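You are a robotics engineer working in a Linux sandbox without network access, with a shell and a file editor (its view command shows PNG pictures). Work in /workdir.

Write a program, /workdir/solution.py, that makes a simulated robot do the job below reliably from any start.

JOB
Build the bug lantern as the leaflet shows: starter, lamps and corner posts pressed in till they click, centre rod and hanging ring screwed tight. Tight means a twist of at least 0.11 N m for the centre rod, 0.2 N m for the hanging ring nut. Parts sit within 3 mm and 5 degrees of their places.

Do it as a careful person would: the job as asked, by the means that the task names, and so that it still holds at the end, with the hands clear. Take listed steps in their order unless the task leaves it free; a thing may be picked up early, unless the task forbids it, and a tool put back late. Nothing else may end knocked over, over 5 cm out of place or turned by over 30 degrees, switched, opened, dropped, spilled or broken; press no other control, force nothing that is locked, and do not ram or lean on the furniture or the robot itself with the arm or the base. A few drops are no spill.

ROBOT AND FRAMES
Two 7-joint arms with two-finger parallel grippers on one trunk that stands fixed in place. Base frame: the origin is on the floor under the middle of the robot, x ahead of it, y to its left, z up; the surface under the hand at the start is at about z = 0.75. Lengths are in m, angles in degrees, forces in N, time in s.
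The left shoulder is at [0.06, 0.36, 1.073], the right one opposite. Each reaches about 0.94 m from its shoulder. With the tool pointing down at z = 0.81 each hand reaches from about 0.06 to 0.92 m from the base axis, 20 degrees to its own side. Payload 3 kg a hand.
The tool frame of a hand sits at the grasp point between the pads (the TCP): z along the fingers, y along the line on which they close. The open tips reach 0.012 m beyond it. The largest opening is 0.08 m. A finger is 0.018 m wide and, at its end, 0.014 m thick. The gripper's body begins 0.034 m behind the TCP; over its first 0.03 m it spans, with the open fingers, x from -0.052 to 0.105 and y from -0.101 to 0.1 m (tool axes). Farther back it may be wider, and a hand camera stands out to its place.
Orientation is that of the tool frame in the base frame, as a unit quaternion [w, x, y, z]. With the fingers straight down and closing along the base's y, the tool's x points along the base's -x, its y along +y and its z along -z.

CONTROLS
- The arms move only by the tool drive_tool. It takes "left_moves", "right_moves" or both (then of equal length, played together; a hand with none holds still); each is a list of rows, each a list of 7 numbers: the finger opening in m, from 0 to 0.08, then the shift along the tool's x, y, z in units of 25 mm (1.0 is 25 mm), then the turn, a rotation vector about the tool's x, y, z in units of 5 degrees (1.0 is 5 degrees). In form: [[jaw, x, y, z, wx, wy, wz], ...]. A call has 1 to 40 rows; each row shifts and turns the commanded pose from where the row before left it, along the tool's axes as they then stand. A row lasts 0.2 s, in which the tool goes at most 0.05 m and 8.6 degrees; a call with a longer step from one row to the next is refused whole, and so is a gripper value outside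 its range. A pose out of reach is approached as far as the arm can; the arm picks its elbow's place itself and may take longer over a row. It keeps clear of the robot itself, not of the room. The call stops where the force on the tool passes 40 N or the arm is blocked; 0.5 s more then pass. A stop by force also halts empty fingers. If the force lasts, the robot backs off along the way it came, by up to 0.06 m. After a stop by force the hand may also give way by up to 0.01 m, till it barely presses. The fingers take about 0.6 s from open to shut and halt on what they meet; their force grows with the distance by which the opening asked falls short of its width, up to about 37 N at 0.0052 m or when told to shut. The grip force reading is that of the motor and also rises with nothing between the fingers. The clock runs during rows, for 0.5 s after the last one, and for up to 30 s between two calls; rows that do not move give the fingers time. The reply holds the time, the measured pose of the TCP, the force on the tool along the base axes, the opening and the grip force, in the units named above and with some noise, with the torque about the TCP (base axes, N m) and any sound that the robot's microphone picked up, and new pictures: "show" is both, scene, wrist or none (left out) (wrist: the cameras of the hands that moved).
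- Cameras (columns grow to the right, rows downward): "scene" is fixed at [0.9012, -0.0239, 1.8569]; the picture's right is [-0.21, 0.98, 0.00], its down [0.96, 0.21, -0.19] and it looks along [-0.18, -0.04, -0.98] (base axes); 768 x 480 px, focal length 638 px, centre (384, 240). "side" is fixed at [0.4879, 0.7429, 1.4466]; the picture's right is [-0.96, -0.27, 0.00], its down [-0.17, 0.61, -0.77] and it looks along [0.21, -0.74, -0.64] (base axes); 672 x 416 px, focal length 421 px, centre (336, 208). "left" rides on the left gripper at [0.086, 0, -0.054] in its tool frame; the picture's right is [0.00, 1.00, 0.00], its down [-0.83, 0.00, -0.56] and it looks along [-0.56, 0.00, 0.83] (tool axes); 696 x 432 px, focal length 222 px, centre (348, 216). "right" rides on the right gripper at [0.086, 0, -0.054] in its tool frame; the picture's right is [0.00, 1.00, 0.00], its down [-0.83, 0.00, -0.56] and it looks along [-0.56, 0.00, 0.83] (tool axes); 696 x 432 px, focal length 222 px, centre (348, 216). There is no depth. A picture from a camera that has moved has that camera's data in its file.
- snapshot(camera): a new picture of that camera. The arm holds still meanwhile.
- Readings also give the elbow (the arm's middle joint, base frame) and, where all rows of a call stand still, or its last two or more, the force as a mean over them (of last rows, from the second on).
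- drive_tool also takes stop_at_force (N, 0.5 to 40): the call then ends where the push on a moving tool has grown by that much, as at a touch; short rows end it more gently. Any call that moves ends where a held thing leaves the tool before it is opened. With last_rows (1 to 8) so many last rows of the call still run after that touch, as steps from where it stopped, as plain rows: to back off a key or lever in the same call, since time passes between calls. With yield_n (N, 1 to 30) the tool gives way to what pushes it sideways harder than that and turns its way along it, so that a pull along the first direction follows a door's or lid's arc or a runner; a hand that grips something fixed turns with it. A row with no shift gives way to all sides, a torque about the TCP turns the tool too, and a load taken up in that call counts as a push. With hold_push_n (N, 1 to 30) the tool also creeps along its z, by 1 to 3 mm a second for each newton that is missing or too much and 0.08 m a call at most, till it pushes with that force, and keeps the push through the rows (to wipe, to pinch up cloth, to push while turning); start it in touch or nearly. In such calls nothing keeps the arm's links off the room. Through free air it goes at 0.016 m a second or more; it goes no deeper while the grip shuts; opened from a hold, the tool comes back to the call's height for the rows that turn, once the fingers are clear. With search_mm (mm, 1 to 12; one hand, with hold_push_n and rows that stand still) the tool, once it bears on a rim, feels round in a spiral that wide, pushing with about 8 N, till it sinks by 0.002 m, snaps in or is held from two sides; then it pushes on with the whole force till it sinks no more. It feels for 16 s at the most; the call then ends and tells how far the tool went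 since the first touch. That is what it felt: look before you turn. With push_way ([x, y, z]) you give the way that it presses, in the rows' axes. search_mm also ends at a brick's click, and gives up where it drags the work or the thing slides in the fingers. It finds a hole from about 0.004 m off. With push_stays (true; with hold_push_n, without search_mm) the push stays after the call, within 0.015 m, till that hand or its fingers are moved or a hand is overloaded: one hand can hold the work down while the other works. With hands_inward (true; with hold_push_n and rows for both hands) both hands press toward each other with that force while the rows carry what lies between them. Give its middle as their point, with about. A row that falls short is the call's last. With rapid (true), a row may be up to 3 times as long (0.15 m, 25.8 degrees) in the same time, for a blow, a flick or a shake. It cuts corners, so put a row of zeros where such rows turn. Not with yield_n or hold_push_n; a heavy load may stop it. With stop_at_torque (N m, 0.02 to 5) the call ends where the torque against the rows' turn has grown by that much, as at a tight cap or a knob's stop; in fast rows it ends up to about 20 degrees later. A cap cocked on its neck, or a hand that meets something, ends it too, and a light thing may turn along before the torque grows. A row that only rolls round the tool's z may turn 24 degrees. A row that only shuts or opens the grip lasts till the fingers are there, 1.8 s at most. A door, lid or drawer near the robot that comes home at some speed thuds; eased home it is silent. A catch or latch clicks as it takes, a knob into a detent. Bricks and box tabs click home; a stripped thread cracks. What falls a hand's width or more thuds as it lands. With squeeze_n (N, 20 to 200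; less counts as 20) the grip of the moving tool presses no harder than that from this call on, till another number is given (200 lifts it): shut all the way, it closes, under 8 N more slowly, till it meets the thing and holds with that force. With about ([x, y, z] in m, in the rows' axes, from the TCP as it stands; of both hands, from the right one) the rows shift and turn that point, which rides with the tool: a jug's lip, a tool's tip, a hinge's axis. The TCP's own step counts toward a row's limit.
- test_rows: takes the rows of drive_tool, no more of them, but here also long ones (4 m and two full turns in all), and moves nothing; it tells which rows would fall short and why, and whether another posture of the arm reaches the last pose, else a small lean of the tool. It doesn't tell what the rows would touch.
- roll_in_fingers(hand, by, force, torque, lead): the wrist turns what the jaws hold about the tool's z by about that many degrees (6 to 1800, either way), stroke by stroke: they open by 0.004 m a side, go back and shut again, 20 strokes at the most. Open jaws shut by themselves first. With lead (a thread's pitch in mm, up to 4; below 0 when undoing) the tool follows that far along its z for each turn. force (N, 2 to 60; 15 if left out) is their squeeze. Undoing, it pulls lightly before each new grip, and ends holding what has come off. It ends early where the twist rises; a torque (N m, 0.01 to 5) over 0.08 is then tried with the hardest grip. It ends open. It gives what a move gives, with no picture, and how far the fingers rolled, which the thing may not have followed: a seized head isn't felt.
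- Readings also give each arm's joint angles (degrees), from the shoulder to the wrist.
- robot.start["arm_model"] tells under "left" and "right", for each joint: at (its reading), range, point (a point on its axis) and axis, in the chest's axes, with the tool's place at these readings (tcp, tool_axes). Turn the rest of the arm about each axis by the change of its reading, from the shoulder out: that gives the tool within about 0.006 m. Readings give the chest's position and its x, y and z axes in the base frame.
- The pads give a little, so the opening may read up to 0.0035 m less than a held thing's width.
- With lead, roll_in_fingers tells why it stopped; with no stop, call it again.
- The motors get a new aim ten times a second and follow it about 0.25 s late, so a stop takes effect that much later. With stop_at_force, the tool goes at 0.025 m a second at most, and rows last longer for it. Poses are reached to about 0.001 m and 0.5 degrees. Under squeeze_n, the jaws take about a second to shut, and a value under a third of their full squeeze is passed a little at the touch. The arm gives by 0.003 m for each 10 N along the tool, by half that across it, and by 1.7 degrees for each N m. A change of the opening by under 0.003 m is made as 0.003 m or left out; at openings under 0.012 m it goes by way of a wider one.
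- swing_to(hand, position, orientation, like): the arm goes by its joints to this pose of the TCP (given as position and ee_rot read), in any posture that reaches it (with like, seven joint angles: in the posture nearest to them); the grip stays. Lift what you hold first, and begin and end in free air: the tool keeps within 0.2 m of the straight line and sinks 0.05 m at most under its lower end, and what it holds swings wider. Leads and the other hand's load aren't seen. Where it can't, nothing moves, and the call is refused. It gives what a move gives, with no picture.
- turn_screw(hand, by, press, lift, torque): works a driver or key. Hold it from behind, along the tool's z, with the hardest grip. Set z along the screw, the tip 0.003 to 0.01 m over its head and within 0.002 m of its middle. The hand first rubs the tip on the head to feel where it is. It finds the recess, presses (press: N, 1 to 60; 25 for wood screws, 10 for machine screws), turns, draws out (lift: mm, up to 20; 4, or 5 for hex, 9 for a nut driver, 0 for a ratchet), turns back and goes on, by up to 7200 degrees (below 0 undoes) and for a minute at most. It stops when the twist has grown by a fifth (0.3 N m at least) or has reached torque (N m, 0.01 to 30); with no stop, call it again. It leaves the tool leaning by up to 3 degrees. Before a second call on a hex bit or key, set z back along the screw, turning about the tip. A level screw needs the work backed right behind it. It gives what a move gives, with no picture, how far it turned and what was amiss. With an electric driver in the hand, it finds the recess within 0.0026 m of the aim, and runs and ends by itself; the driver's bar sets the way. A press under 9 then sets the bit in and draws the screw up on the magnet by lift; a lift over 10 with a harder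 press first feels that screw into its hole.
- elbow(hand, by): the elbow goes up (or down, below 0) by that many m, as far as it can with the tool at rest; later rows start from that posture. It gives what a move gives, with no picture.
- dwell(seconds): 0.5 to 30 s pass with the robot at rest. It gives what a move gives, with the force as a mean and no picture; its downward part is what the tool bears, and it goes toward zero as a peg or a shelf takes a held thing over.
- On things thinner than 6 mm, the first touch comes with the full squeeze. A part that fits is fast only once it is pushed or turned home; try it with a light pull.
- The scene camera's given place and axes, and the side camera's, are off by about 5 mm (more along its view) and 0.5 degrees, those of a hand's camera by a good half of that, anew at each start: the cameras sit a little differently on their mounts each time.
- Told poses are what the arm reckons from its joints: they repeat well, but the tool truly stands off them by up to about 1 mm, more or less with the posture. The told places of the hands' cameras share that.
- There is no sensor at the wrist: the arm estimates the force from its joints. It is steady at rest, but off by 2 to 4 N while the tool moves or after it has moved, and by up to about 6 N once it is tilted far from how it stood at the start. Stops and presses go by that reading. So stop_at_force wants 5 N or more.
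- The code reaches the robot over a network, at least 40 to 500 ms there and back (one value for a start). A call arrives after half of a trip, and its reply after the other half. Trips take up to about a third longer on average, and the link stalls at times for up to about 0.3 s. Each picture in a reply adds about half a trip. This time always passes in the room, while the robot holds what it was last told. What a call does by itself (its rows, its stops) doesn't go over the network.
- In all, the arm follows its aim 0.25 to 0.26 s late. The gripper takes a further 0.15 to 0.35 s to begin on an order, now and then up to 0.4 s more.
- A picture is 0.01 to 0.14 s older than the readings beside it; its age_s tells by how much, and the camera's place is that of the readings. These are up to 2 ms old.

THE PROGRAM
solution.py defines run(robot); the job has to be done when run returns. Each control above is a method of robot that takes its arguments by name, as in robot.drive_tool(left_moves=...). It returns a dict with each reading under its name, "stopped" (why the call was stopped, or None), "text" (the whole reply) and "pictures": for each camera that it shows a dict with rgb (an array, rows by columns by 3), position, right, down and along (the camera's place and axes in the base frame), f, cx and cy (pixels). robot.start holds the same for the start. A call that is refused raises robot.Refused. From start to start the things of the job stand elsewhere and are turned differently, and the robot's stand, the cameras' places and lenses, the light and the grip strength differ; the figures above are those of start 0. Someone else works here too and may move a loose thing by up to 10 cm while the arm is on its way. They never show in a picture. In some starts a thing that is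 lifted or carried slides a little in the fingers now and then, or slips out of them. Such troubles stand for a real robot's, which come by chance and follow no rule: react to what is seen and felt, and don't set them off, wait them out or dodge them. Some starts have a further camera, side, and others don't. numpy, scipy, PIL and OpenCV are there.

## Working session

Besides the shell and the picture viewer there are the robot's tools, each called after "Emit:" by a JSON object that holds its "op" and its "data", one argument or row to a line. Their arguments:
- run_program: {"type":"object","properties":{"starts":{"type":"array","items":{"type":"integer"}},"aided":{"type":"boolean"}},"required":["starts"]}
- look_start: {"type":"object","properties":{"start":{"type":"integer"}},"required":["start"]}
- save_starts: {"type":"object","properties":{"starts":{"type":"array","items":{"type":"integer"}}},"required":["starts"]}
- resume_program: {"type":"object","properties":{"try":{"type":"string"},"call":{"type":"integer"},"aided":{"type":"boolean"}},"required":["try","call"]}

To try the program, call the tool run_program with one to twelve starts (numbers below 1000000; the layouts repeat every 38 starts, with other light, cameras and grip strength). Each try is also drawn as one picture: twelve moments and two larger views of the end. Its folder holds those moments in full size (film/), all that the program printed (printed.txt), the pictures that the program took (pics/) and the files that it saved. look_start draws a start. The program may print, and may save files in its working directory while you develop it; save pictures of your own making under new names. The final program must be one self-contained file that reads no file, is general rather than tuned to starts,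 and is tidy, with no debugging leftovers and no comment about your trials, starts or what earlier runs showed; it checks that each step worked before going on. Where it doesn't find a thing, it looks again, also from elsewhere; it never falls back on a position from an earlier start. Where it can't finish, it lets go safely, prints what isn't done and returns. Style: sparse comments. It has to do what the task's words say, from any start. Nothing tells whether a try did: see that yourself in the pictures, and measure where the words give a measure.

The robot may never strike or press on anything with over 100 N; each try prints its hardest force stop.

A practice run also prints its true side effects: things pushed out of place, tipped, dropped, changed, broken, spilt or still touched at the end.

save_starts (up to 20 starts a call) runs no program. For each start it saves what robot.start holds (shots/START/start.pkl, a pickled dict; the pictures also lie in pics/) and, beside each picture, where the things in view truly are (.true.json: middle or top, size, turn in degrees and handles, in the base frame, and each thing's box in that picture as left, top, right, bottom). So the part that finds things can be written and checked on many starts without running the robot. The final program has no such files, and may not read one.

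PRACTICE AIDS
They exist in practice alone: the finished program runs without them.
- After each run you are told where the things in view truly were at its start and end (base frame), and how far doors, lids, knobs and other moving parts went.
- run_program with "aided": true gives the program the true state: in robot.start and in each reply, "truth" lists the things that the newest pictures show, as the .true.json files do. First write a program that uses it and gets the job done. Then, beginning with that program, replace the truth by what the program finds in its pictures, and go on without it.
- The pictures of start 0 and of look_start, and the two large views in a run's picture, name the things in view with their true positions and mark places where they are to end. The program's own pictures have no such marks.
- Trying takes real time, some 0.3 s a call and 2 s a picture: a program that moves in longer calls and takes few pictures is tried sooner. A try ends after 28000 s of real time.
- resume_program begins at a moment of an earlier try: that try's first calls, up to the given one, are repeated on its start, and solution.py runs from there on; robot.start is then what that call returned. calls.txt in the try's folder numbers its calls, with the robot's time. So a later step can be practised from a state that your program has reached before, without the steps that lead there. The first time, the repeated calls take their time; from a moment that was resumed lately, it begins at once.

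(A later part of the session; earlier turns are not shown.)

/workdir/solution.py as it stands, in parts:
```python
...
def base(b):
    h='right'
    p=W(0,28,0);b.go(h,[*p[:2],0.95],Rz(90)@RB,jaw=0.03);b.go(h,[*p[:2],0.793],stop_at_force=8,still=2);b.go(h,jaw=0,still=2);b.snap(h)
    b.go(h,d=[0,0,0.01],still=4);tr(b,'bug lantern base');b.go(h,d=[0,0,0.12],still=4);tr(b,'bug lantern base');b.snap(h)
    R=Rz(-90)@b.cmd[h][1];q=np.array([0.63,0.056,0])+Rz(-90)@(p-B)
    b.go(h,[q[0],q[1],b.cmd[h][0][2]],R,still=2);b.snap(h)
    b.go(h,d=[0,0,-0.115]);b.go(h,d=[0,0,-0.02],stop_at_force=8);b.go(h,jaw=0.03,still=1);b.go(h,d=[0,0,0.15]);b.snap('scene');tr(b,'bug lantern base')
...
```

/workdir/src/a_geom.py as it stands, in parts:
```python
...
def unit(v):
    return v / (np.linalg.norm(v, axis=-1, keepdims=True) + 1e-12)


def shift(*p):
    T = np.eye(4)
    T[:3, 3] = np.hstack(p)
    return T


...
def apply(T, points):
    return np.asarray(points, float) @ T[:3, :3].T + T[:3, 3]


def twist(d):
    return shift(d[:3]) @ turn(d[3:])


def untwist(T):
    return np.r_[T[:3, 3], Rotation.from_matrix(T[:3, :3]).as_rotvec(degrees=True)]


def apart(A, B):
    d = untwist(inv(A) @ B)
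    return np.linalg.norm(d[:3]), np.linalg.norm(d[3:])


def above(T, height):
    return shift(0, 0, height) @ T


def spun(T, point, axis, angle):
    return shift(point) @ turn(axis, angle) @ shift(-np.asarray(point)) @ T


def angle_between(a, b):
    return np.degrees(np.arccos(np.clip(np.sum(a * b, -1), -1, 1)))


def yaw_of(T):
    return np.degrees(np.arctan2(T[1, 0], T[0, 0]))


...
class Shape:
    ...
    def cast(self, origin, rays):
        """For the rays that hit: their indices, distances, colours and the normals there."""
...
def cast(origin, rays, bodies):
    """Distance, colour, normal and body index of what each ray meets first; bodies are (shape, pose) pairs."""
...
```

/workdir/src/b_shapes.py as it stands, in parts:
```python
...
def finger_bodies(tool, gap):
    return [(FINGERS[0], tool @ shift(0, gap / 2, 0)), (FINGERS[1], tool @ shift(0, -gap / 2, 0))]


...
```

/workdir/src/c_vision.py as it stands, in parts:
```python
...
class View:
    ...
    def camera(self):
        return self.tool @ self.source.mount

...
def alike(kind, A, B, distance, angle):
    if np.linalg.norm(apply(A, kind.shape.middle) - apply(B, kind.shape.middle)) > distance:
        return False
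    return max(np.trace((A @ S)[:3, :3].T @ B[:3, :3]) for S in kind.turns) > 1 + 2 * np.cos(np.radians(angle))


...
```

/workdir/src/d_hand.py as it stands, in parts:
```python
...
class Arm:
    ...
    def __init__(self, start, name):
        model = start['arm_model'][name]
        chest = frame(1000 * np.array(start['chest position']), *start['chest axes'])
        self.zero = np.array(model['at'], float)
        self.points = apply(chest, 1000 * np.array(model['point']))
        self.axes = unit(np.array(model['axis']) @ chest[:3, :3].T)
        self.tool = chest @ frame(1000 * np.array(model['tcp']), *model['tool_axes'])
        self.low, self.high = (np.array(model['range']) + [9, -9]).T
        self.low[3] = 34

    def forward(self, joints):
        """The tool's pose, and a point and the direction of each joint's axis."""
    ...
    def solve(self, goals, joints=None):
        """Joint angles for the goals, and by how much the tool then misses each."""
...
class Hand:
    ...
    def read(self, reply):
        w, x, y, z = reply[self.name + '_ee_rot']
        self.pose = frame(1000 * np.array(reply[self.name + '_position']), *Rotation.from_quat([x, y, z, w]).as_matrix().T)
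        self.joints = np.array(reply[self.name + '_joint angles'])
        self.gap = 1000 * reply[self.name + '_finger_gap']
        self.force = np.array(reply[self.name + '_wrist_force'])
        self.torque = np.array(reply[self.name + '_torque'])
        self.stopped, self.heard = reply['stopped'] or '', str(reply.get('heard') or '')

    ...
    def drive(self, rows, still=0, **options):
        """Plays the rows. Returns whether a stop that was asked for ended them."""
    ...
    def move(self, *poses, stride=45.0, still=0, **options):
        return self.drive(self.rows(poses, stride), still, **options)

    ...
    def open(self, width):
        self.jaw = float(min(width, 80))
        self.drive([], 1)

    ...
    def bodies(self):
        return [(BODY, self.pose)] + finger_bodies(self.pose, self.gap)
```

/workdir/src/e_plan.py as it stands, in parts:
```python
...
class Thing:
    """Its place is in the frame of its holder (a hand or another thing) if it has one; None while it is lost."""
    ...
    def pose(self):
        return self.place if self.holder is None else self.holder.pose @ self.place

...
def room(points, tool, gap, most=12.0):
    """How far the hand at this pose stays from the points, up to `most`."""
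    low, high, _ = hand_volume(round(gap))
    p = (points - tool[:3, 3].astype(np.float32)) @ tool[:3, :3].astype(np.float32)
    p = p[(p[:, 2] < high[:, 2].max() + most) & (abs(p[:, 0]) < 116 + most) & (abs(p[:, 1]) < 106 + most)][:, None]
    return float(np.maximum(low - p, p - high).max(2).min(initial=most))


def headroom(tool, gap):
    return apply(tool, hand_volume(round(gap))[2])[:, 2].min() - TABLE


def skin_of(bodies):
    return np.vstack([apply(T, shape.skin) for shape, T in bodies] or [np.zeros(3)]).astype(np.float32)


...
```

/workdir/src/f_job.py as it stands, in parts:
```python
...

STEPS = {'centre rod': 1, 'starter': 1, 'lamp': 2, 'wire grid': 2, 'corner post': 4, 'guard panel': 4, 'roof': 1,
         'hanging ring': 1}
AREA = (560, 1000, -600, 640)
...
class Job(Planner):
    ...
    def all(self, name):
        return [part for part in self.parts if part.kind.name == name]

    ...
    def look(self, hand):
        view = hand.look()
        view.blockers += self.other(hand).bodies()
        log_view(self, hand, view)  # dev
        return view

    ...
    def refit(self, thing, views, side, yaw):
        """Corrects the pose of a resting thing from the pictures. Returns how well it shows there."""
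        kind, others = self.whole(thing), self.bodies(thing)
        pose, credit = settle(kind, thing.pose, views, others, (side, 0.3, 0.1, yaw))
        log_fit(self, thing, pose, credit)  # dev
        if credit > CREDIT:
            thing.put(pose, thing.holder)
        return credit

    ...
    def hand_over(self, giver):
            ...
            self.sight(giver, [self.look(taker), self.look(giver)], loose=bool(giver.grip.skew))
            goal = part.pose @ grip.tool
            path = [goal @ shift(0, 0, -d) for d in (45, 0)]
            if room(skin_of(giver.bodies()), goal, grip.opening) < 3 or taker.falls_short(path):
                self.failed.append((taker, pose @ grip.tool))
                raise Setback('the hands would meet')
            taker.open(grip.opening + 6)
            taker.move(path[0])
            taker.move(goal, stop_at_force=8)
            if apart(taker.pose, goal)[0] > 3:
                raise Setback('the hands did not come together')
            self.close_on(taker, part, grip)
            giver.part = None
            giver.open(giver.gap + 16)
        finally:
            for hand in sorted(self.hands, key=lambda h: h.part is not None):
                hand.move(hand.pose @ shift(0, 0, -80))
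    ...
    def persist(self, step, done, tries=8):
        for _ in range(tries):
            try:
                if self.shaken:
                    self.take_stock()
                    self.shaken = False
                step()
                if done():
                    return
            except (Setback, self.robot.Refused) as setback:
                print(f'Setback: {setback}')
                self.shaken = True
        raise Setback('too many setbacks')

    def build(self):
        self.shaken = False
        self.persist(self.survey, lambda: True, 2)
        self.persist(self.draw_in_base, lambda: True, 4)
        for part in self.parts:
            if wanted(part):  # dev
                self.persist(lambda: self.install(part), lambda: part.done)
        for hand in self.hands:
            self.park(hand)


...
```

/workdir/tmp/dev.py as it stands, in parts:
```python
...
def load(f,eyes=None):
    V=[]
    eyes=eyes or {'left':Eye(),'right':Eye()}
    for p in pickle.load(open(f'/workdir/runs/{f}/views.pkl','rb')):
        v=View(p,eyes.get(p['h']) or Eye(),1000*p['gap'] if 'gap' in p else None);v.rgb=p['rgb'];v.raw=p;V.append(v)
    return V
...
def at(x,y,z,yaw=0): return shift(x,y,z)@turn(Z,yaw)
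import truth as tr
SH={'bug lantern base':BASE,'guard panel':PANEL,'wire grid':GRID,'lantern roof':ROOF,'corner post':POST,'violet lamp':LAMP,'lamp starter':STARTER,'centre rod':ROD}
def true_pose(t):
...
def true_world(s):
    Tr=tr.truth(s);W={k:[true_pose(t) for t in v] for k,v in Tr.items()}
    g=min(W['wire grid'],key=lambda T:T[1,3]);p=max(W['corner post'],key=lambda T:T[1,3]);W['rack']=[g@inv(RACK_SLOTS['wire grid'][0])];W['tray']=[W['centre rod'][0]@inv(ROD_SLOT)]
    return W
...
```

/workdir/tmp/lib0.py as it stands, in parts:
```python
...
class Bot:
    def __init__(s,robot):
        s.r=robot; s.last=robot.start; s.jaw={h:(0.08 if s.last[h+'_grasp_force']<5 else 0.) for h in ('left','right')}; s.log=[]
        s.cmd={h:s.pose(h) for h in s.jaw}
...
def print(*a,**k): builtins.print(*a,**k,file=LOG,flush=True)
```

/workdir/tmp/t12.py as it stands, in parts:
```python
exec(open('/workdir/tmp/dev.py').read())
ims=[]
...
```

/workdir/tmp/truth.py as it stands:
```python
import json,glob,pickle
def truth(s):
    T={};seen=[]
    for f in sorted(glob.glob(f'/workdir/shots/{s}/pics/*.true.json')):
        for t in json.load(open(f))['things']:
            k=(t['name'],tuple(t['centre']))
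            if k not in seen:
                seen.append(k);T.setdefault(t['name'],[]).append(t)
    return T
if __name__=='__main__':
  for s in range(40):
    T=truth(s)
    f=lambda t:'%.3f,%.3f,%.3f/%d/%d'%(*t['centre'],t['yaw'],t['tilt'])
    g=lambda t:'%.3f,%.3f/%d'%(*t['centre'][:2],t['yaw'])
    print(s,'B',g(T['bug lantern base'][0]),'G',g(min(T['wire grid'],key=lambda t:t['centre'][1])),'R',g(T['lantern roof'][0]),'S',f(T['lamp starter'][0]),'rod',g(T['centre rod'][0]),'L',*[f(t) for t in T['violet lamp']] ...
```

```bash
cd /workdir; python3 - <<'E'
s=open('src/f_job.py').read()
s=s.replace("""        for part in self.parts:
            if wanted(part):  # dev
                self.persist(lambda: self.install(part), lambda: part.done)
""","""        for part in self.parts:
            self.persist(lambda: self.install(part), lambda: part.done)
""")
s=s.replace("print(f'Setback: {setback}')","note(f'SETBACK: {setback}')  # dev")
open('src/f_job.py','w').write(s)
E
cat > src/z_dev.py <<'E'


# ================================================================ development hooks
import pickle, time, traceback, sys, os
np.set_printoptions(precision=1, suppress=True, linewidth=220)
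LOG, DUMP, W0, SPY = None, None, time.time(), None
TRUE_NAMES = {'base': 'bug lantern base', 'roof': 'lantern roof', 'starter': 'lamp starter', 'lamp': 'violet lamp'}


def note(*a):
    print('%5.0f %5.0f %4.0f' % (time.time() - W0, SPY.t if SPY else 0, time.process_time()), *a, file=LOG, flush=True)


def brief(T):
    return '%s z%s yaw %.1f' % (T[:3, 3], (T[:3, 2] * 100).round().astype(int), yaw_of(T))


def versus(kind, pose):
    if pose is None or not SPY:
        return ''
    mid = apply(pose, kind.shape.middle)
    ts = [t for t in SPY.truth or [] if t['name'] == TRUE_NAMES.get(kind.name, kind.name)]
    if not ts:
        return ''
    t = min(ts, key=lambda t: np.linalg.norm(1000 * np.array(t['centre']) - mid))
    return 'ERR %s tilt %.1f/%s yaw %.1f/%s' % (mid - 1000 * np.array(t['centre']), angle_between(pose[:3, 2], Z), t['tilt'], yaw_of(pose), t['yaw'])


def log_view(job, hand, view):
    if DUMP:
        pic = dict(SPY.picture)
        pic['rgb'] = cv2.imencode('.png', pic['rgb'])[1].tobytes()
        state = [(t.kind.name, t.pose if t.known else None, getattr(t.holder, 'name', None) or (t.holder.kind.name if t.holder else None)) for t in job.things]
        pickle.dump(dict(pic=pic, hand=hand.name, gap=hand.gap, mount=hand.camera.mount, wood=hand.camera.wood, state=state, truth=SPY.truth, t=SPY.t,
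                         other=(job.other(hand).pose, job.other(hand).gap)), DUMP)
        DUMP.flush()
    SPY.views += 1
    note('  view', SPY.views - 1, hand.name)


def log_fit(job, thing, pose, credit, tag='refit'):
    note(' ', tag, thing.kind.name, '%.2f' % credit, '' if pose is None else brief(pose), versus(thing.kind, pose))


def log_mounts(job):
    for h in job.hands:
        note('mount', h.name, untwist(inv(MOUNT) @ h.camera.mount).round(2).tolist())


def log_sight(job, hand, fits):
    for T, q in fits:
        note('  sight %.2f' % q, untwist(inv(hand.pose) @ T @ inv(hand.part.place)), versus(hand.part.kind, T))


def grip_text(g):
    return 'spot(%g,%g,w%g) at %s along %s x %s skew %g cost %.1f' % (g.spot.x, g.spot.z, g.spot.width, g.tool[:3, 3], (100 * g.tool[:3, 2]).round(), (100 * g.tool[:3, 0]).round(), g.skew, g.cost)


def log_pick(job, hand, part, grip):
    T = part.pose @ grip.tool
    note('PICK', part.kind.name, hand.name, grip_text(grip), 'lean %.0f' % angle_between(T[:3, 2], -Z), hand.arm.solve(T[None])[0][0].round())


def log_meeting(job, giver, pose, grip):
    note('MEET', giver.part.kind.name, giver.name, brief(pose), grip_text(grip), 'room %.0f' % room(skin_of([(BODY, giver.grip.tool)] + finger_bodies(giver.grip.tool, giver.gap)), grip.tool, grip.opening, 60))


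def log_placing(job, hand, p):
    T = above(job.base.pose @ p.seat, p.early) @ inv(hand.part.place)
    note('PLACE', hand.part.kind.name, hand.name, p.seat[:3, 3], 'early', p.early, 'cost %.1f' % p.cost, 'lean %.0f' % angle_between(T[:3, 2], -Z),
         'room %.1f' % room(skin_of(job.bodies(hand.part)), T, hand.grip.spot.width + 10), hand.arm.solve(T[None])[0][0].round())


def log_result(job, hand, watcher, part):
    views = [job.look(h) for h in (hand, watcher) if h]
    T, q, _ = fit(part.kind.shape, part.pose, views, job.bodies(part), [1.5, 1.5, 3, 2, 2, 2])
    note('DONE', part.kind.name, 'q %.2f' % q, untwist(inv(part.pose) @ T), versus(part.kind, part.pose))


class Spy:
    def __init__(s, robot):
        s.robot, s.start, s.Refused, s.t, s.truth, s.views, s.n = robot, robot.start, robot.Refused, 0, robot.start.get('truth'), 0, 0

    def __getattr__(s, name):
        def call(**k):
            s.n += 1
            try:
                r = getattr(s.robot, name)(**k)
            except s.Refused as e:
                note('    REFUSED', name, e)
                raise
            s.truth, s.t = r.get('truth', s.truth), r.get('time_s', s.t)
            if name == 'snapshot':
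                s.picture = r['pictures'][k['camera']]
            elif name == 'test_rows':
                note('    #%d test' % s.n, r['text'][:200])
            else:
                h = k.get('hand') or ('left' if 'left_moves' in k else 'right')
                opts = {a: b for a, b in k.items() if not a.endswith('moves') and a not in ('hand', 'position', 'orientation', 'like')}
                extra = {a: b for a, b in r.items() if a in ('heard', 'fingers rolled', 'strokes', 'stops so far', h + '_mean force') or (name == 'roll_in_fingers' and not a.startswith(('left', 'right', 'chest', 'tr', 'te', 'pi', 'ti')))}
                note('    #%d' % s.n, h[0], name[:5], len(k.get(h + '_moves', [])), opts or '', 1000 * np.array(r[h + '_position']), 'q', np.array(r[h + '_joint angles']).round().astype(int),
                     'F', r[h + '_wrist_force'], 'T', r[h + '_torque'], 'gap %.1f/%.0f' % (1000 * r[h + '_finger_gap'], r[h + '_grasp_force']), (r['stopped'] or '')[:130], extra or '')
            return r
        return call


def roll(angle):
    n = int(np.ceil(abs(angle) / 23))
    return [np.r_[0, 0, 0, 0, 0, angle / n]] * n


def screw_trial(job, hand, part, start, grip):
    rod = part.kind.name == 'centre rod'

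    def regrip(k):
        hand.open(14 if rod else 44)
        end = hand.pose
        hand.drive(roll(-STROKE))
        hand.move(above(start, -min(0.5 * k, 6 if rod else 4)))
        hand.open(0)

    def probe():
        SPY.dwell(seconds=1)
        hand.open(14)
        SPY.dwell(seconds=1)
        hand.open(0)

    def state():
        views = [job.look(h) for h in job.hands]
        T, q, _ = fit(part.kind.shape, part.pose, views, job.bodies(part), [1, 1, 3, 1, 1, 5])
        note('  SCREW height %.1f q %.2f' % (T[2, 3] - TABLE, q), versus(part.kind, T))

    stops = 0
    for k in range(1, 16 if rod else 14):
        regrip(k)
        left = STROKE
        while left > 8 and stops < 4:
            before = hand.pose
            stopped = hand.drive(roll(left), stop_at_torque=0.15 if rod else 0.25) if k > (7 if rod else 0) else hand.drive(roll(left))
            turned = apart(before, hand.pose)[1]
            left -= turned
            note('  STROKE', k, 'turned %.1f' % turned, stopped)
            if not stopped:
                break
            probe()
            stops = stops + 1 if turned < 30 else 1
        if k % 2 or stops >= 4:
            state()
        if stops >= 4:
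            break
    hand.open(14)
    hand.read(SPY.roll_in_fingers(hand=hand.name, by=180, force=60, torque=0.15 if rod else 0.26, lead=1))
    note(hand.stopped)
    state()
    hand.jaw = hand.gap


def dev_run(robot, only=None, files=True):
    global LOG, DUMP, SPY
    if files:
        LOG, DUMP = open('log.txt', 'w'), open('views.pkl', 'wb')
    SPY = Spy(robot)
    job = Job(SPY)
    if only:
        persist = job.persist
        install = job.install
        job.install = lambda part: install(part) if only(job, part) else setattr(part, 'skipped', True) or (_ for _ in ()).throw(StopIteration)
        def skipping(step, done, tries=8):
            try:
                persist(step, done, tries)
            except StopIteration:
                pass
            except Setback as e:
                note('GAVE UP', e)
                if any(h.part for h in job.hands):
                    raise
        job.persist = skipping
    try:
        job.build()
        note('FINISHED')
    except Exception:
        note('CRASH', traceback.format_exc())
    return job


def run(robot):
    dev_run(robot)
E
cat > tmp/mock.py <<'E'
# usage: mock.py [render] starts...
exec(open('/workdir/tmp/dev.py').read())
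exec(compile(open('/workdir/src/z_dev.py').read(),'/workdir/src/z_dev.py','exec'))
REV={v:k for k,v in TRUE_NAMES.items()}
class Mock:
    class Refused(Exception): pass
    def __init__(s,n,render):
        s.d=pickle.load(open(f'/workdir/shots/{n}/start.pkl','rb'));s.render=render;s.t=0;rng=np.random.default_rng(n)
        W=true_world(n);s.things=[Thing(KINDS[REV.get(k,k)],T) for k,v in W.items() for T in v]
        for t in s.things:
            low=apply(t.place,t.kind.shape.skin)[:,2].min()-TABLE
            t.place=above(t.place,(4 if low>2 else 0)-low)
        mid=(W['rack'][0]+W['tray'][0])[:3,3]/2
        s.things.append(Thing(KINDS['leaflet'],at(mid[0]+rng.uniform(205,240),mid[1]+rng.uniform(20,110),750,rng.uniform(-12,12))))
        tree=cKDTree([p for p in skin_of([(t.kind.shape,t.pose) for t in s.things]) if p[2]>756])
        while 1:
            p=apply(W['tray'][0],[rng.uniform(-110,160),rng.uniform(-150,150),0])
            T=at(*p[:2],750+4*(p[0]<mid[0]+125),rng.uniform(0,360))@KINDS['hanging ring'].rests[1]
            if tree.query(apply(T,RING.skin))[0].min()>5 and np.abs(apply(inv(W['lantern roof'][0]),p)[:2]).max()>90: break
        s.things.append(Thing(KINDS['hanging ring'],T))
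        s.base=[t for t in s.things if t.kind.name=='base'][0]
        s.H={}
        for h in('left','right'):
            H=s.H[h]=Hand(type('R',(),{'start':s.d}),h);H.arm.low,H.arm.high=np.array(s.d['arm_model'][h]['range']).T;H.arm.low[3]=30;H.cmd=H.pose;H.push=0;H.mount=MOUNT@twist(rng.normal(size=6)*[1.8,1.8,3,.2,.2,.2])
        s.start=dict(s.d);s.start['pictures']={h:s.picture(h) for h in s.H};s.start['truth']=s.truth();s.warned=set()
    def truth(s): return [dict(name=TRUE_NAMES.get(t.kind.name,t.kind.name),centre=apply(t.pose,t.kind.shape.middle)/1000,yaw=round(yaw_of(t.pose),1),tilt=round(angle_between(t.pose[:3,2],Z),1)) for t in s.things]
    def picture(s,h):
        H=s.H[h];C=H.pose@MOUNT;rgb=np.full((432,696,3),100,np.uint8)
        if s.render:
            M=H.pose@H.mount;px=np.stack(np.meshgrid(np.arange(696),np.arange(432)),-1).reshape(-1,2)+RNG.uniform(-.4,.4,(696*432,2))
            rays=unit(np.c_[(px-[347.5,215.5])/222,np.ones(len(px))])@M[:3,:3].T
            B=[(t.kind.shape,t.pose) for t in s.things]+[(PALM,H.pose)]+finger_bodies(H.pose,H.gap)+s.H['left' if h=='right' else 'right'].bodies()
            out=[]
            for r in np.array_split(rays,8):
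                d,c,n,o=cast(M[:3,3],r,B);out.append(COLOURS[c]*(0.75+0.3*(n@unit(np.array([-.5,.4,.7]))))[:,None])
            rgb=cv2.GaussianBlur(np.vstack(out).reshape(432,696,3),(0,0),.6).clip(0,255).astype(np.uint8)
        return dict(rgb=rgb,position=C[:3,3]/1000,right=C[:3,0],down=C[:3,1],along=C[:3,2],f=222,cx=348,cy=216)
    def reply(s,stopped=None,**k):
        r=dict(stopped=stopped,text='',time_s=s.t,truth=s.truth(),**k)
        for h,H in s.H.items():
            x,y,z,w=Rotation.from_matrix(H.pose[:3,:3]).as_quat()
            r.update({h+'_position':H.pose[:3,3]/1000,h+'_ee_rot':[w,x,y,z],h+'_joint angles':H.joints,h+'_finger_gap':H.gap/1000,h+'_wrist_force':[0,0,round(1.7*H.push,1)],h+'_torque':[0,0,0],h+'_grasp_force':0})
        return r
    def snapshot(s,camera): s.t+=.4;return dict(pictures={camera:s.picture(camera)},truth=s.truth())
    def test_rows(s,**k): return dict(text='')
    def dwell(s,**k): return s.reply()
    def roll_in_fingers(s,**k): return s.reply()
    def swing_to(s,hand,position,orientation,like):
        note('WARN swing');H=s.H[hand];H.joints=np.array(like);H.cmd=H.pose=H.arm.forward(H.joints[None])[0][0];return s.reply()
    def warn(s,*a):
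        if a[:3] not in s.warned: s.warned.add(a[:3]);note('WARN',*a)
    def drive_tool(s,**k):
        h='left' if 'left_moves' in k else 'right';H=s.H[h];O=s.H['left' if h=='right' else 'right'];rows=k[h+'_moves'];assert 0<len(rows)<=40;s.t+=.6;heard={}
        for row in rows:
            assert all(type(v) is float for v in row) and 0<=row[0]<=.08
            d=np.r_[np.array(row[1:4])*25,np.array(row[4:])*5];assert np.linalg.norm(d[:3])<=50 and np.linalg.norm(d[3:])<=(8.6 if d[:5].any() else 24)
            s.t+=max(.2,np.linalg.norm(d[:3])/25*('stop_at_force' in k))
            jaw=row[0]*1000
            if jaw!=H.jaw: s.t+=.8
            H.jaw=jaw
            if H.part and jaw>H.gap:
                p=H.part;H.part=None
                if p.holder is H:
                    p.put(p.pose)
                    for seat in p.kind.seats:
                        if np.linalg.norm((s.base.pose@seat-p.pose)[:2,3])<3: p.put(min((s.base.pose@above(seat,-6*(p.kind.name=='centre rod'))@S for S in p.kind.turns),key=lambda T:apart(T,p.pose)[1]));break
                    else:
                        if p is not s.base: s.warn('released off seat',p.kind.name,h)
            if not H.part and jaw<1:
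                dist,p,spot=min(((np.linalg.norm(apply(t.pose,[sp.x,0,sp.z])-H.pose[:3,3]),t,sp) for t in s.things for sp in t.kind.spots if any(abs((t.pose@S)[:3,1]@H.pose[:3,1])>.66 for S in sp.spins)),key=lambda a:a[0])
                if dist<20:
                    y=max(((p.pose@S)[:3,1] for S in spot.spins),key=lambda y:y@H.pose[:3,1]);P=p.pose
                    if spot.spins is not ROUND: P=spun(P,H.pose[:3,3],unit(np.cross(y,H.pose[:3,1])),angle_between(y,H.pose[:3,1]))
                    P=shift(-H.pose[:3,1]*((apply(P,[spot.x,0,spot.z])-H.pose[:3,3])@H.pose[:3,1]))@P
                    p.put(P,H);H.part=p;H.gap=spot.width;p.clicked=False
            if not H.part: H.gap=jaw
            if not d.any(): continue
            H.cmd=H.cmd@twist(d);T=H.cmd;H.push=0
            if H.part and H.part.holder is H and H.part is not s.base:
                P=T@H.part.place
                for seat in H.part.kind.seats:
                    e=(P-s.base.pose@seat)[:3,3]+[0,0,7*(H.part.kind.fastening=='screw' and 'stop_at_force' not in k)]
                    if np.linalg.norm(e[:2])<2.5 and e[2]<0: H.push=-e[2];T=above(T,H.push)
                if H.push>9 and not H.part.clicked: heard={'heard':'snap'};H.part.clicked=True
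            q,miss=H.arm.solve(T[None],H.joints);H.joints=q[0];H.pose=H.arm.forward(q)[0][0]
            if miss[0]>2: s.warn('short',h,round(s.t/10),miss.round(),H.joints.round())
            for t in s.things:
                if t is not H.part and np.linalg.norm(t.pose[:3,3]-H.pose[:3,3])<450:
                    pts=skin_of([(t.kind.shape,t.pose)]);r=room(pts,H.pose,H.gap)
                    if r<-0.3: s.warn('hand hits',h,t.kind.name,round(r,1))
            if headroom(H.pose,H.gap)<0: s.warn('table',h,0)
            r=room(skin_of(O.bodies())[::3],H.pose,H.gap,30)
            if r<5: s.warn('hands meet',h,round(s.t/10),round(r,1))
            if 'stop_at_force' in k and H.push>2: H.cmd=H.pose;H.push=0;return s.reply('stopped: force')
        return s.reply(**heard)
render=sys.argv[1]=='render'
if not render:
    def truest(kind,T,taken=()):
        c=[t.pose@S for t in M.things if t.kind.name==kind.name and not any(alike(kind,t.pose,S,10,180) for S in taken) for S in (kind.turns if T is not None else [UP])]
        return c[0] if T is None else min(c,key=lambda P:sum(apart(P,T)))
    search=lambda kind,views,region,others,taken=(),count=8:(truest(kind,None,taken),1.)
    settle=lambda kind,T,views,others,sigma:(truest(kind,T),1.)
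    def fit(shape,T,*a,**k):
        kind=[k for k in KINDS.values() if k.shape is shape][0];return truest(kind,T),.8,None
    calibrate=lambda *a:None
    joined=lambda b:b[0][0]
    screw_trial=lambda *a:None
for n in sys.argv[1+render:]:
    LOG=open(f'/workdir/tmp/mock/{n}.txt','w');W0=time.time()
    M=Mock(int(n),render);dev_run(M,files=False);LOG.close()
    L=open(f'/workdir/tmp/mock/{n}.txt').read().splitlines()
    print(n,'meets',sum('MEET' in l for l in L),'skews',[l.split('skew')[1].split()[0] for l in L if 'PICK' in l and 'skew 0' not in l],L[-1][:150] if L[-1] else L[-2][:150],flush=True)
    for l in L:
        if 'WARN' in l or 'SETBACK' in l: print('    ',l[:170])
E
mkdir -p tmp/mock; OMP_NUM_THREADS=1 python3 tmp/mock.py 3; grep -v "#\|view" tmp/mock/3.txt | cut -c1-220 | tail -40
```

```text
3 meets 2 skews ['-45', '15'] Setback: too many setbacks
       238   619  239 SETBACK: the hanging ring does not go in
       240   649  241 SETBACK: the hanging ring does not go in
       242   679  243 SETBACK: the hanging ring does not go in
       243   708  245 SETBACK: the hanging ring does not go in
       244   738  246 SETBACK: the hanging ring does not go in
       246   768  247 SETBACK: the hanging ring does not go in
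       247   797  249 SETBACK: the hanging ring does not go in
  246   776  248   sight 0.80 [-0. -0. -0.  0.  0.  0.] ERR [0. 0. 0.] tilt 0.0/0.0 yaw 60.0/60.0
  246   776  248   sight 0.80 [-0. -0. -0.  0.  0.  0.] ERR [0. 0. 0.] tilt 0.0/0.0 yaw 60.0/60.0
  246   776  248   line up [  0.   0. -23.] 0.0
  247   779  248   lowered 15.0
  247   780  248   refit base 1.00 [655.  50. 750.] z[  0   0 100] yaw -90.0 ERR [0. 0. 0.] tilt 0.0/0.0 yaw -90.0/-90.0
  247   780  248   watcher [ 0.  0.  0.  0.  0. -0.] 1.0
  247   780  248   sight 0.80 [-0. -0. -0. -0. -0. -0.] ERR [0. 0. 0.] tilt 0.0/0.0 yaw 60.0/60.0
  247   780  248   sight 0.80 [-0. -0. -0. -0. -0. -0.] ERR [0. 0. 0.] tilt 0.0/0.0 yaw 60.0/60.0
  247   780  248   line up [  0.   0. -23.] 0.0
  247   783  248   lowered 15.0
  247   785  248   refit base 1.00 [655.  50. 750.] z[  0   0 100] yaw -90.0 ERR [0. 0. 0.] tilt 0.0/0.0 yaw -90.0/-90.0
  247   785  248   watcher [ 0.  0.  0.  0.  0. -0.] 1.0
  247   785  248   sight 0.80 [-0. -0. -0.  0.  0.  0.] ERR [0. 0. 0.] tilt 0.0/0.0 yaw 60.0/60.0
  247   785  248   sight 0.80 [-0. -0. -0.  0.  0.  0.] ERR [0. 0. 0.] tilt 0.0/0.0 yaw 60.0/60.0
  247   785  248   line up [ -1.5   0.  -23. ] 0.0
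  247   788  248   lowered 15.0
  247   789  248   refit base 1.00 [655.  50. 750.] z[  0   0 100] yaw -90.0 ERR [0. 0. 0.] tilt 0.0/0.0 yaw -90.0/-90.0
  247   789  248   watcher [ 0.  0.  0.  0.  0. -0.] 1.0
  247   789  248   sight 0.80 [-0. -0. -0. -0.  0. -0.] ERR [0. 0. 0.] tilt 0.0/0.0 yaw 60.0/60.0
  247   789  248   sight 0.80 [-0. -0. -0. -0.  0. -0.] ERR [0. 0. 0.] tilt 0.0/0.0 yaw 60.0/60.0
  247   789  248   line up [  1.5   0.  -23. ] 0.0
  247   792  249   lowered 15.0
  247   793  249   refit base 1.00 [655.  50. 750.] z[  0   0 100] yaw -90.0 ERR [0. 0. 0.] tilt 0.0/0.0 yaw -90.0/-90.0
  247   793  249   watcher [ 0.  0.  0.  0.  0. -0.] 1.0
  247   793  249   sight 0.80 [-0. -0. -0. -0. -0. -0.] ERR [0. 0. 0.] tilt 0.0/0.0 yaw 60.0/60.0
  247   793  249   sight 0.80 [-0. -0. -0. -0. -0. -0.] ERR [0. 0. 0.] tilt 0.0/0.0 yaw 60.0/60.0
  247   793  249   line up [  0.   -1.5 -23. ] 0.0
  247   796  249   lowered 15.0
  247   797  249 SETBACK: the hanging ring does not go in
  247   797  249 CRASH Traceback (most recent call last):
  File "/workdir/src/z_dev.py", line 179, in dev_run
    job.build()
    ~~~~~~~~~^^
  File "/workdir/src/f_job.py", line 396, in build
    self.persist(lambda: self.install(part), lambda: part.done)
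    ~~~~~~~~~~~~^^^^^^^^^^^^^^^^^^^^^^^^^^^^^^^^^^^^^^^^^^^^^^^
  File "/workdir/src/f_job.py", line 389, in persist
    raise Setback('too many setbacks')
Setback: too many setbacks
```

```bash
cd /workdir; sed -i 's/H.push=-e\[2\];T=above(T,H.push)/H.push=-e[2];T=above(T,H.push);break/' tmp/mock.py; grep "PICK\|PLACE\|MEET" tmp/mock/3.txt | cut -c1-220 | head -42; OMP_NUM_THREADS=1 python3 -c "
import cProfile,pstats,sys
sys.argv=['x','3']
cProfile.run(open('tmp/mock.py').read(),'tmp/prof')
pstats.Stats('tmp/prof').sort_stats('cumtime').print_stats(28)" | cut -c1-150
```

```text
    4    25    6 PICK base right spot(-28,45,w67) at [-28.   0.  45.] along [   0.   -0. -100.] x [100.   0.   0.] skew 0 cost 1.5 lean 0 [ 35.  63.   0.  60.  -0.  57. -54.]
    6    41    8 PICK centre rod right spot(0,134,w5) at [  0.   0. 134.] along [  -0.    0. -100.] x [-50. -87.   0.] skew 0 cost 1.0 lean 0 [  7.  48.   0.  73.  -0.  59. -53.]
    7    53    9 PLACE centre rod right [ 0.  0. 36.] early 0 cost 1.3 lean 0 room 12.0 [ 35.  40.   0.  82.  -0.  58. -85.]
   69    72   70 PICK starter right spot(0,31,w20.8) at [ 0.  0. 31.] along [ 13.  22. -97.] x [48. 84. 26.] skew 0 cost 2.2 lean 15 [-12.  31.  12. 127.  25.  17.  94.]
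   70    85   72 PLACE starter right [  0. -48.  30.] early 0 cost 3.6 lean 15 room 3.4 [ 46.  42.  -9.  99. -15.  35. -98.]
   84   111   85 PICK lamp right spot(0,12,w32) at [-6.   0.  11.8] along [ 96.  21. -17.] x [ 27. -68.  69.] skew -45 cost 8.7 lean 17 [ 11.  80.   4.  38.   5.  47. -28.]
   86   127   88 MEET lamp right [649.9 -86.9 976.4] z[12 57 82] yaw 68.4 spot(0,91,w27) at [ 0.  0. 91.] along [-71.   0. -71.] x [-71.   0.  71.] skew 0 cost 6.6 room 16
   89   153   90 PLACE lamp left [-34.   0.  30.] early 0 cost 2.8 lean 45 room 12.0 [ -4.  35.  25. 110.  53.  38.  62.]
   93   175   94 PICK lamp right spot(0,67,w27) at [-8.8  0.  66.7] along [ 71.  -0. -71.] x [-71.   0. -71.] skew 0 cost 5.5 lean 47 [-17.  77.  23.  51.  32.  50.  78.]
   94   191   96 PLACE lamp right [34.  0. 30.] early 0 cost 3.1 lean 45 room 12.0 [   2.   43.   29.  102.   50.   30. -112.]
  130   220  132 PICK wire grid left spot(34,101,w3) at [ 34.   0. 101.] along [   0.   -0. -100.] x [100.   0.   0.] skew 0 cost 2.8 lean 0 [  14.   35.   -0.  102.    0.   43. -166.]
  132   233  133 PLACE wire grid left [ 0.  28.5 30. ] early 14 cost 7.5 lean 0 room 1.0 [ 24.  35.  -0.  96.   0.  50. -66.]
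  174   254  175 PICK wire grid left spot(24,101,w3) at [ 24.   0. 101.] along [-50.  -0. -87.] x [ 87.   0. -50.] skew 0 cost 3.6 lean 30 [   7.   51.    1.   71.    3.   88. -173.]
  175   267  176 PLACE wire grid left [ -0.  -28.5  30. ] early 14 cost 7.6 lean 30 room 1.8 [  7.  26.  17. 115.  38.  34. -99.]
  177   279  179 PICK corner post left spot(0,104,w20) at [  0.   0. 104.] along [   0.   -0. -100.] x [  0. 100.   0.] skew 0 cost 1.0 lean 0 [ 12.  51.  -0.  73.   0.  56. -78.]
  178   291  180 PLACE corner post left [-66.  66.  30.] early 0 cost 0.6 lean 0 room 11.5 [ 20.  39.  -0.  89.   0.  52. -70.]
  180   303  182 PICK corner post left spot(0,104,w20) at [  0.   0. 104.] along [   0.   -0. -100.] x [  0. 100.   0.] skew 0 cost 1.0 lean 0 [  5.  48.  -0.  78.   0.  54. -85.]
  181   314  182 PLACE corner post left [66. 66. 30.] early 0 cost 0.7 lean 0 room 11.5 [ 30.  51.  -0.  69.   0.  61. -60.]
  184   329  185 PICK corner post left spot(0,104,w20) at [  0.   0. 104.] along [   0.   -0. -100.] x [  0. 100.   0.] skew 0 cost 1.0 lean 0 [ -1.  47.  -0.  79.   0.  54. -91.]
  184   341  186 PLACE corner post left [ 66. -66.  30.] early 0 cost 2.0 lean 0 room 12.0 [  35.   30.   -0.  105.    0.   45. -145.]
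  189   365  191 PICK corner post left spot(0,104,w20) at [  0.   0. 104.] along [   0.   -0. -100.] x [  0. 100.   0.] skew 0 cost 1.1 lean 0 [ -7.  49.  -0.  77.   0.  55. -97.]
  191   378  192 PLACE corner post left [-66. -66.  30.] early 0 cost 2.0 lean 0 room 12.0 [  25.   21.   -0.  120.    0.   39. -155.]
  195   394  196 PICK guard panel left spot(37,100,w3) at [ 37.   0. 100.] along [   0.   -0. -100.] x [100.   0.   0.] skew 0 cost 1.9 lean 0 [   5.   33.   -0.  105.    0.   42. -175.]
  196   405  197 PLACE guard panel left [ 0. 66. 44.] early 0 cost 1.2 lean 0 room 6.5 [ 22.  40.  -0.  86.   0.  54. -68.]
  199   421  201 PICK guard panel left spot(-37,100,w3) at [-37.   0. 100.] along [   0.    0. -100.] x [-100.    0.    0.] skew 0 cost 2.1 lean 0 [  0.  23.  -0. 123.   0.  34.   0.]
  200   434  201 PLACE guard panel left [ -0. -66.  44.] early 0 cost 2.3 lean 0 room 6.5 [ 27.  22.  -0. 117.   0.  41. -63.]
  203   449  205 PICK guard panel left spot(37,100,w3) at [ 37.   0. 100.] along [   0.    0. -100.] x [-100.    0.    0.] skew 0 cost 2.0 lean 0 [ -4.  33.  -0. 105.   0.  42.  -4.]
  205   462  206 PLACE guard panel left [-66.   0.  44.] early 0 cost 2.6 lean 0 room 3.0 [21. 34. -0. 97.  0. 49. 21.]
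  207   477  208 PICK guard panel left spot(37,100,w3) at [ 37.   0. 100.] along [   0.    0. -100.] x [-100.    0.    0.] skew 0 cost 1.9 lean 0 [ -9.  34.  -0. 104.   0.  42.  -9.]
  208   489  209 PLACE guard panel left [66. -0. 44.] early 0 cost 2.6 lean 0 room 3.0 [31. 44. -0. 79.  0. 57. 31.]
  211   504  213 PICK roof right spot(0,36,w27.6) at [ 0.  0. 36.] along [  -0.    0. -100.] x [  -0. -100.    0.] skew 0 cost 1.5 lean 0 [ 18.  42.   0. 102.  -0.  37. -72.]
  213   519  214 PLACE roof right [  0.   0. 150.] early 0 cost 1.3 lean 0 room 12.0 [ 35.  39.   0.  82.  -0.  59. -55.]
  230   535  232 PICK hanging ring right spot(0,6,w24) at [-7.  0.  6.] along [97.  7. 25.] x [ 26. -25. -93.] skew 15 cost 8.4 lean 15 [ 27.  49. -26.  97.   8.  44. 110.]
  232   553  234 MEET hanging ring right [660.3 -69.4 996.6] z[-23  48  84] yaw 100.8 spot(0,45,w4.4) at [ 0.  0. 45.] along [   0.   -0. -100.] x [  0. 100.   0.] skew 0 cost 6.5 room 11
  235   585  237 PLACE hanging ring left [  0.   0. 190.] early 0 cost 1.2 lean 0 room 12.0 [28. 26. -0. 96.  0. 59. -2.]
  238   621  239 PLACE hanging ring left [  0.   0. 190.] early 0 cost 1.2 lean 0 room 12.0 [28. 26. -0. 96.  0. 59. -2.]
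  240   651  241 PLACE hanging ring left [  0.   0. 190.] early 0 cost 1.2 lean 0 room 12.0 [28. 26. -0. 96.  0. 59. -2.]
  242   681  243 PLACE hanging ring left [  0.   0. 190.] early 0 cost 1.2 lean 0 room 12.0 [28. 26. -0. 96.  0. 59. -2.]
  243   710  245 PLACE hanging ring left [  0.   0. 190.] early 0 cost 1.2 lean 0 room 12.0 [28. 26. -0. 96.  0. 59. -2.]
  245   740  246 PLACE hanging ring left [  0.   0. 190.] early 0 cost 1.2 lean 0 room 12.0 [28. 26. -0. 96.  0. 59. -2.]
  246   770  247 PLACE hanging ring left [  0.   0. 190.] early 0 cost 1.2 lean 0 room 12.0 [28. 26. -0. 96.  0. 59. -2.]Traceback (most recent call last):
  File "<string>", line 4, in <module>
    cProfile.run(open('tmp/mock.py').read(),'tmp/prof')
    ~~~~~~~~~~~~^^^^^^^^^^^^^^^^^^^^^^^^^^^^^^^^^^^^^^^
    return _pyprofile._Utils(Profile).run(statement, filename, sort)
           ~~~~~~~~~~~~~~~~~~~~~~~~~~~~~~^^^^^^^^^^^^^^^^^^^^^^^^^^^
    prof.run(statement)
    ~~~~~~~~^^^^^^^^^^^
    return self.runctx(cmd, dict, dict)
           ~~~~~~~~~~~^^^^^^^^^^^^^^^^^
    exec(cmd, globals, locals)
    ~~~~^^^^^^^^^^^^^^^^^^^^^^
  File "<string>", line 2, in <module>
    import cProfile,pstats,sys
  File "<string>", line 31, in <module>
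ModuleNotFoundError: No module named 'truth'
```

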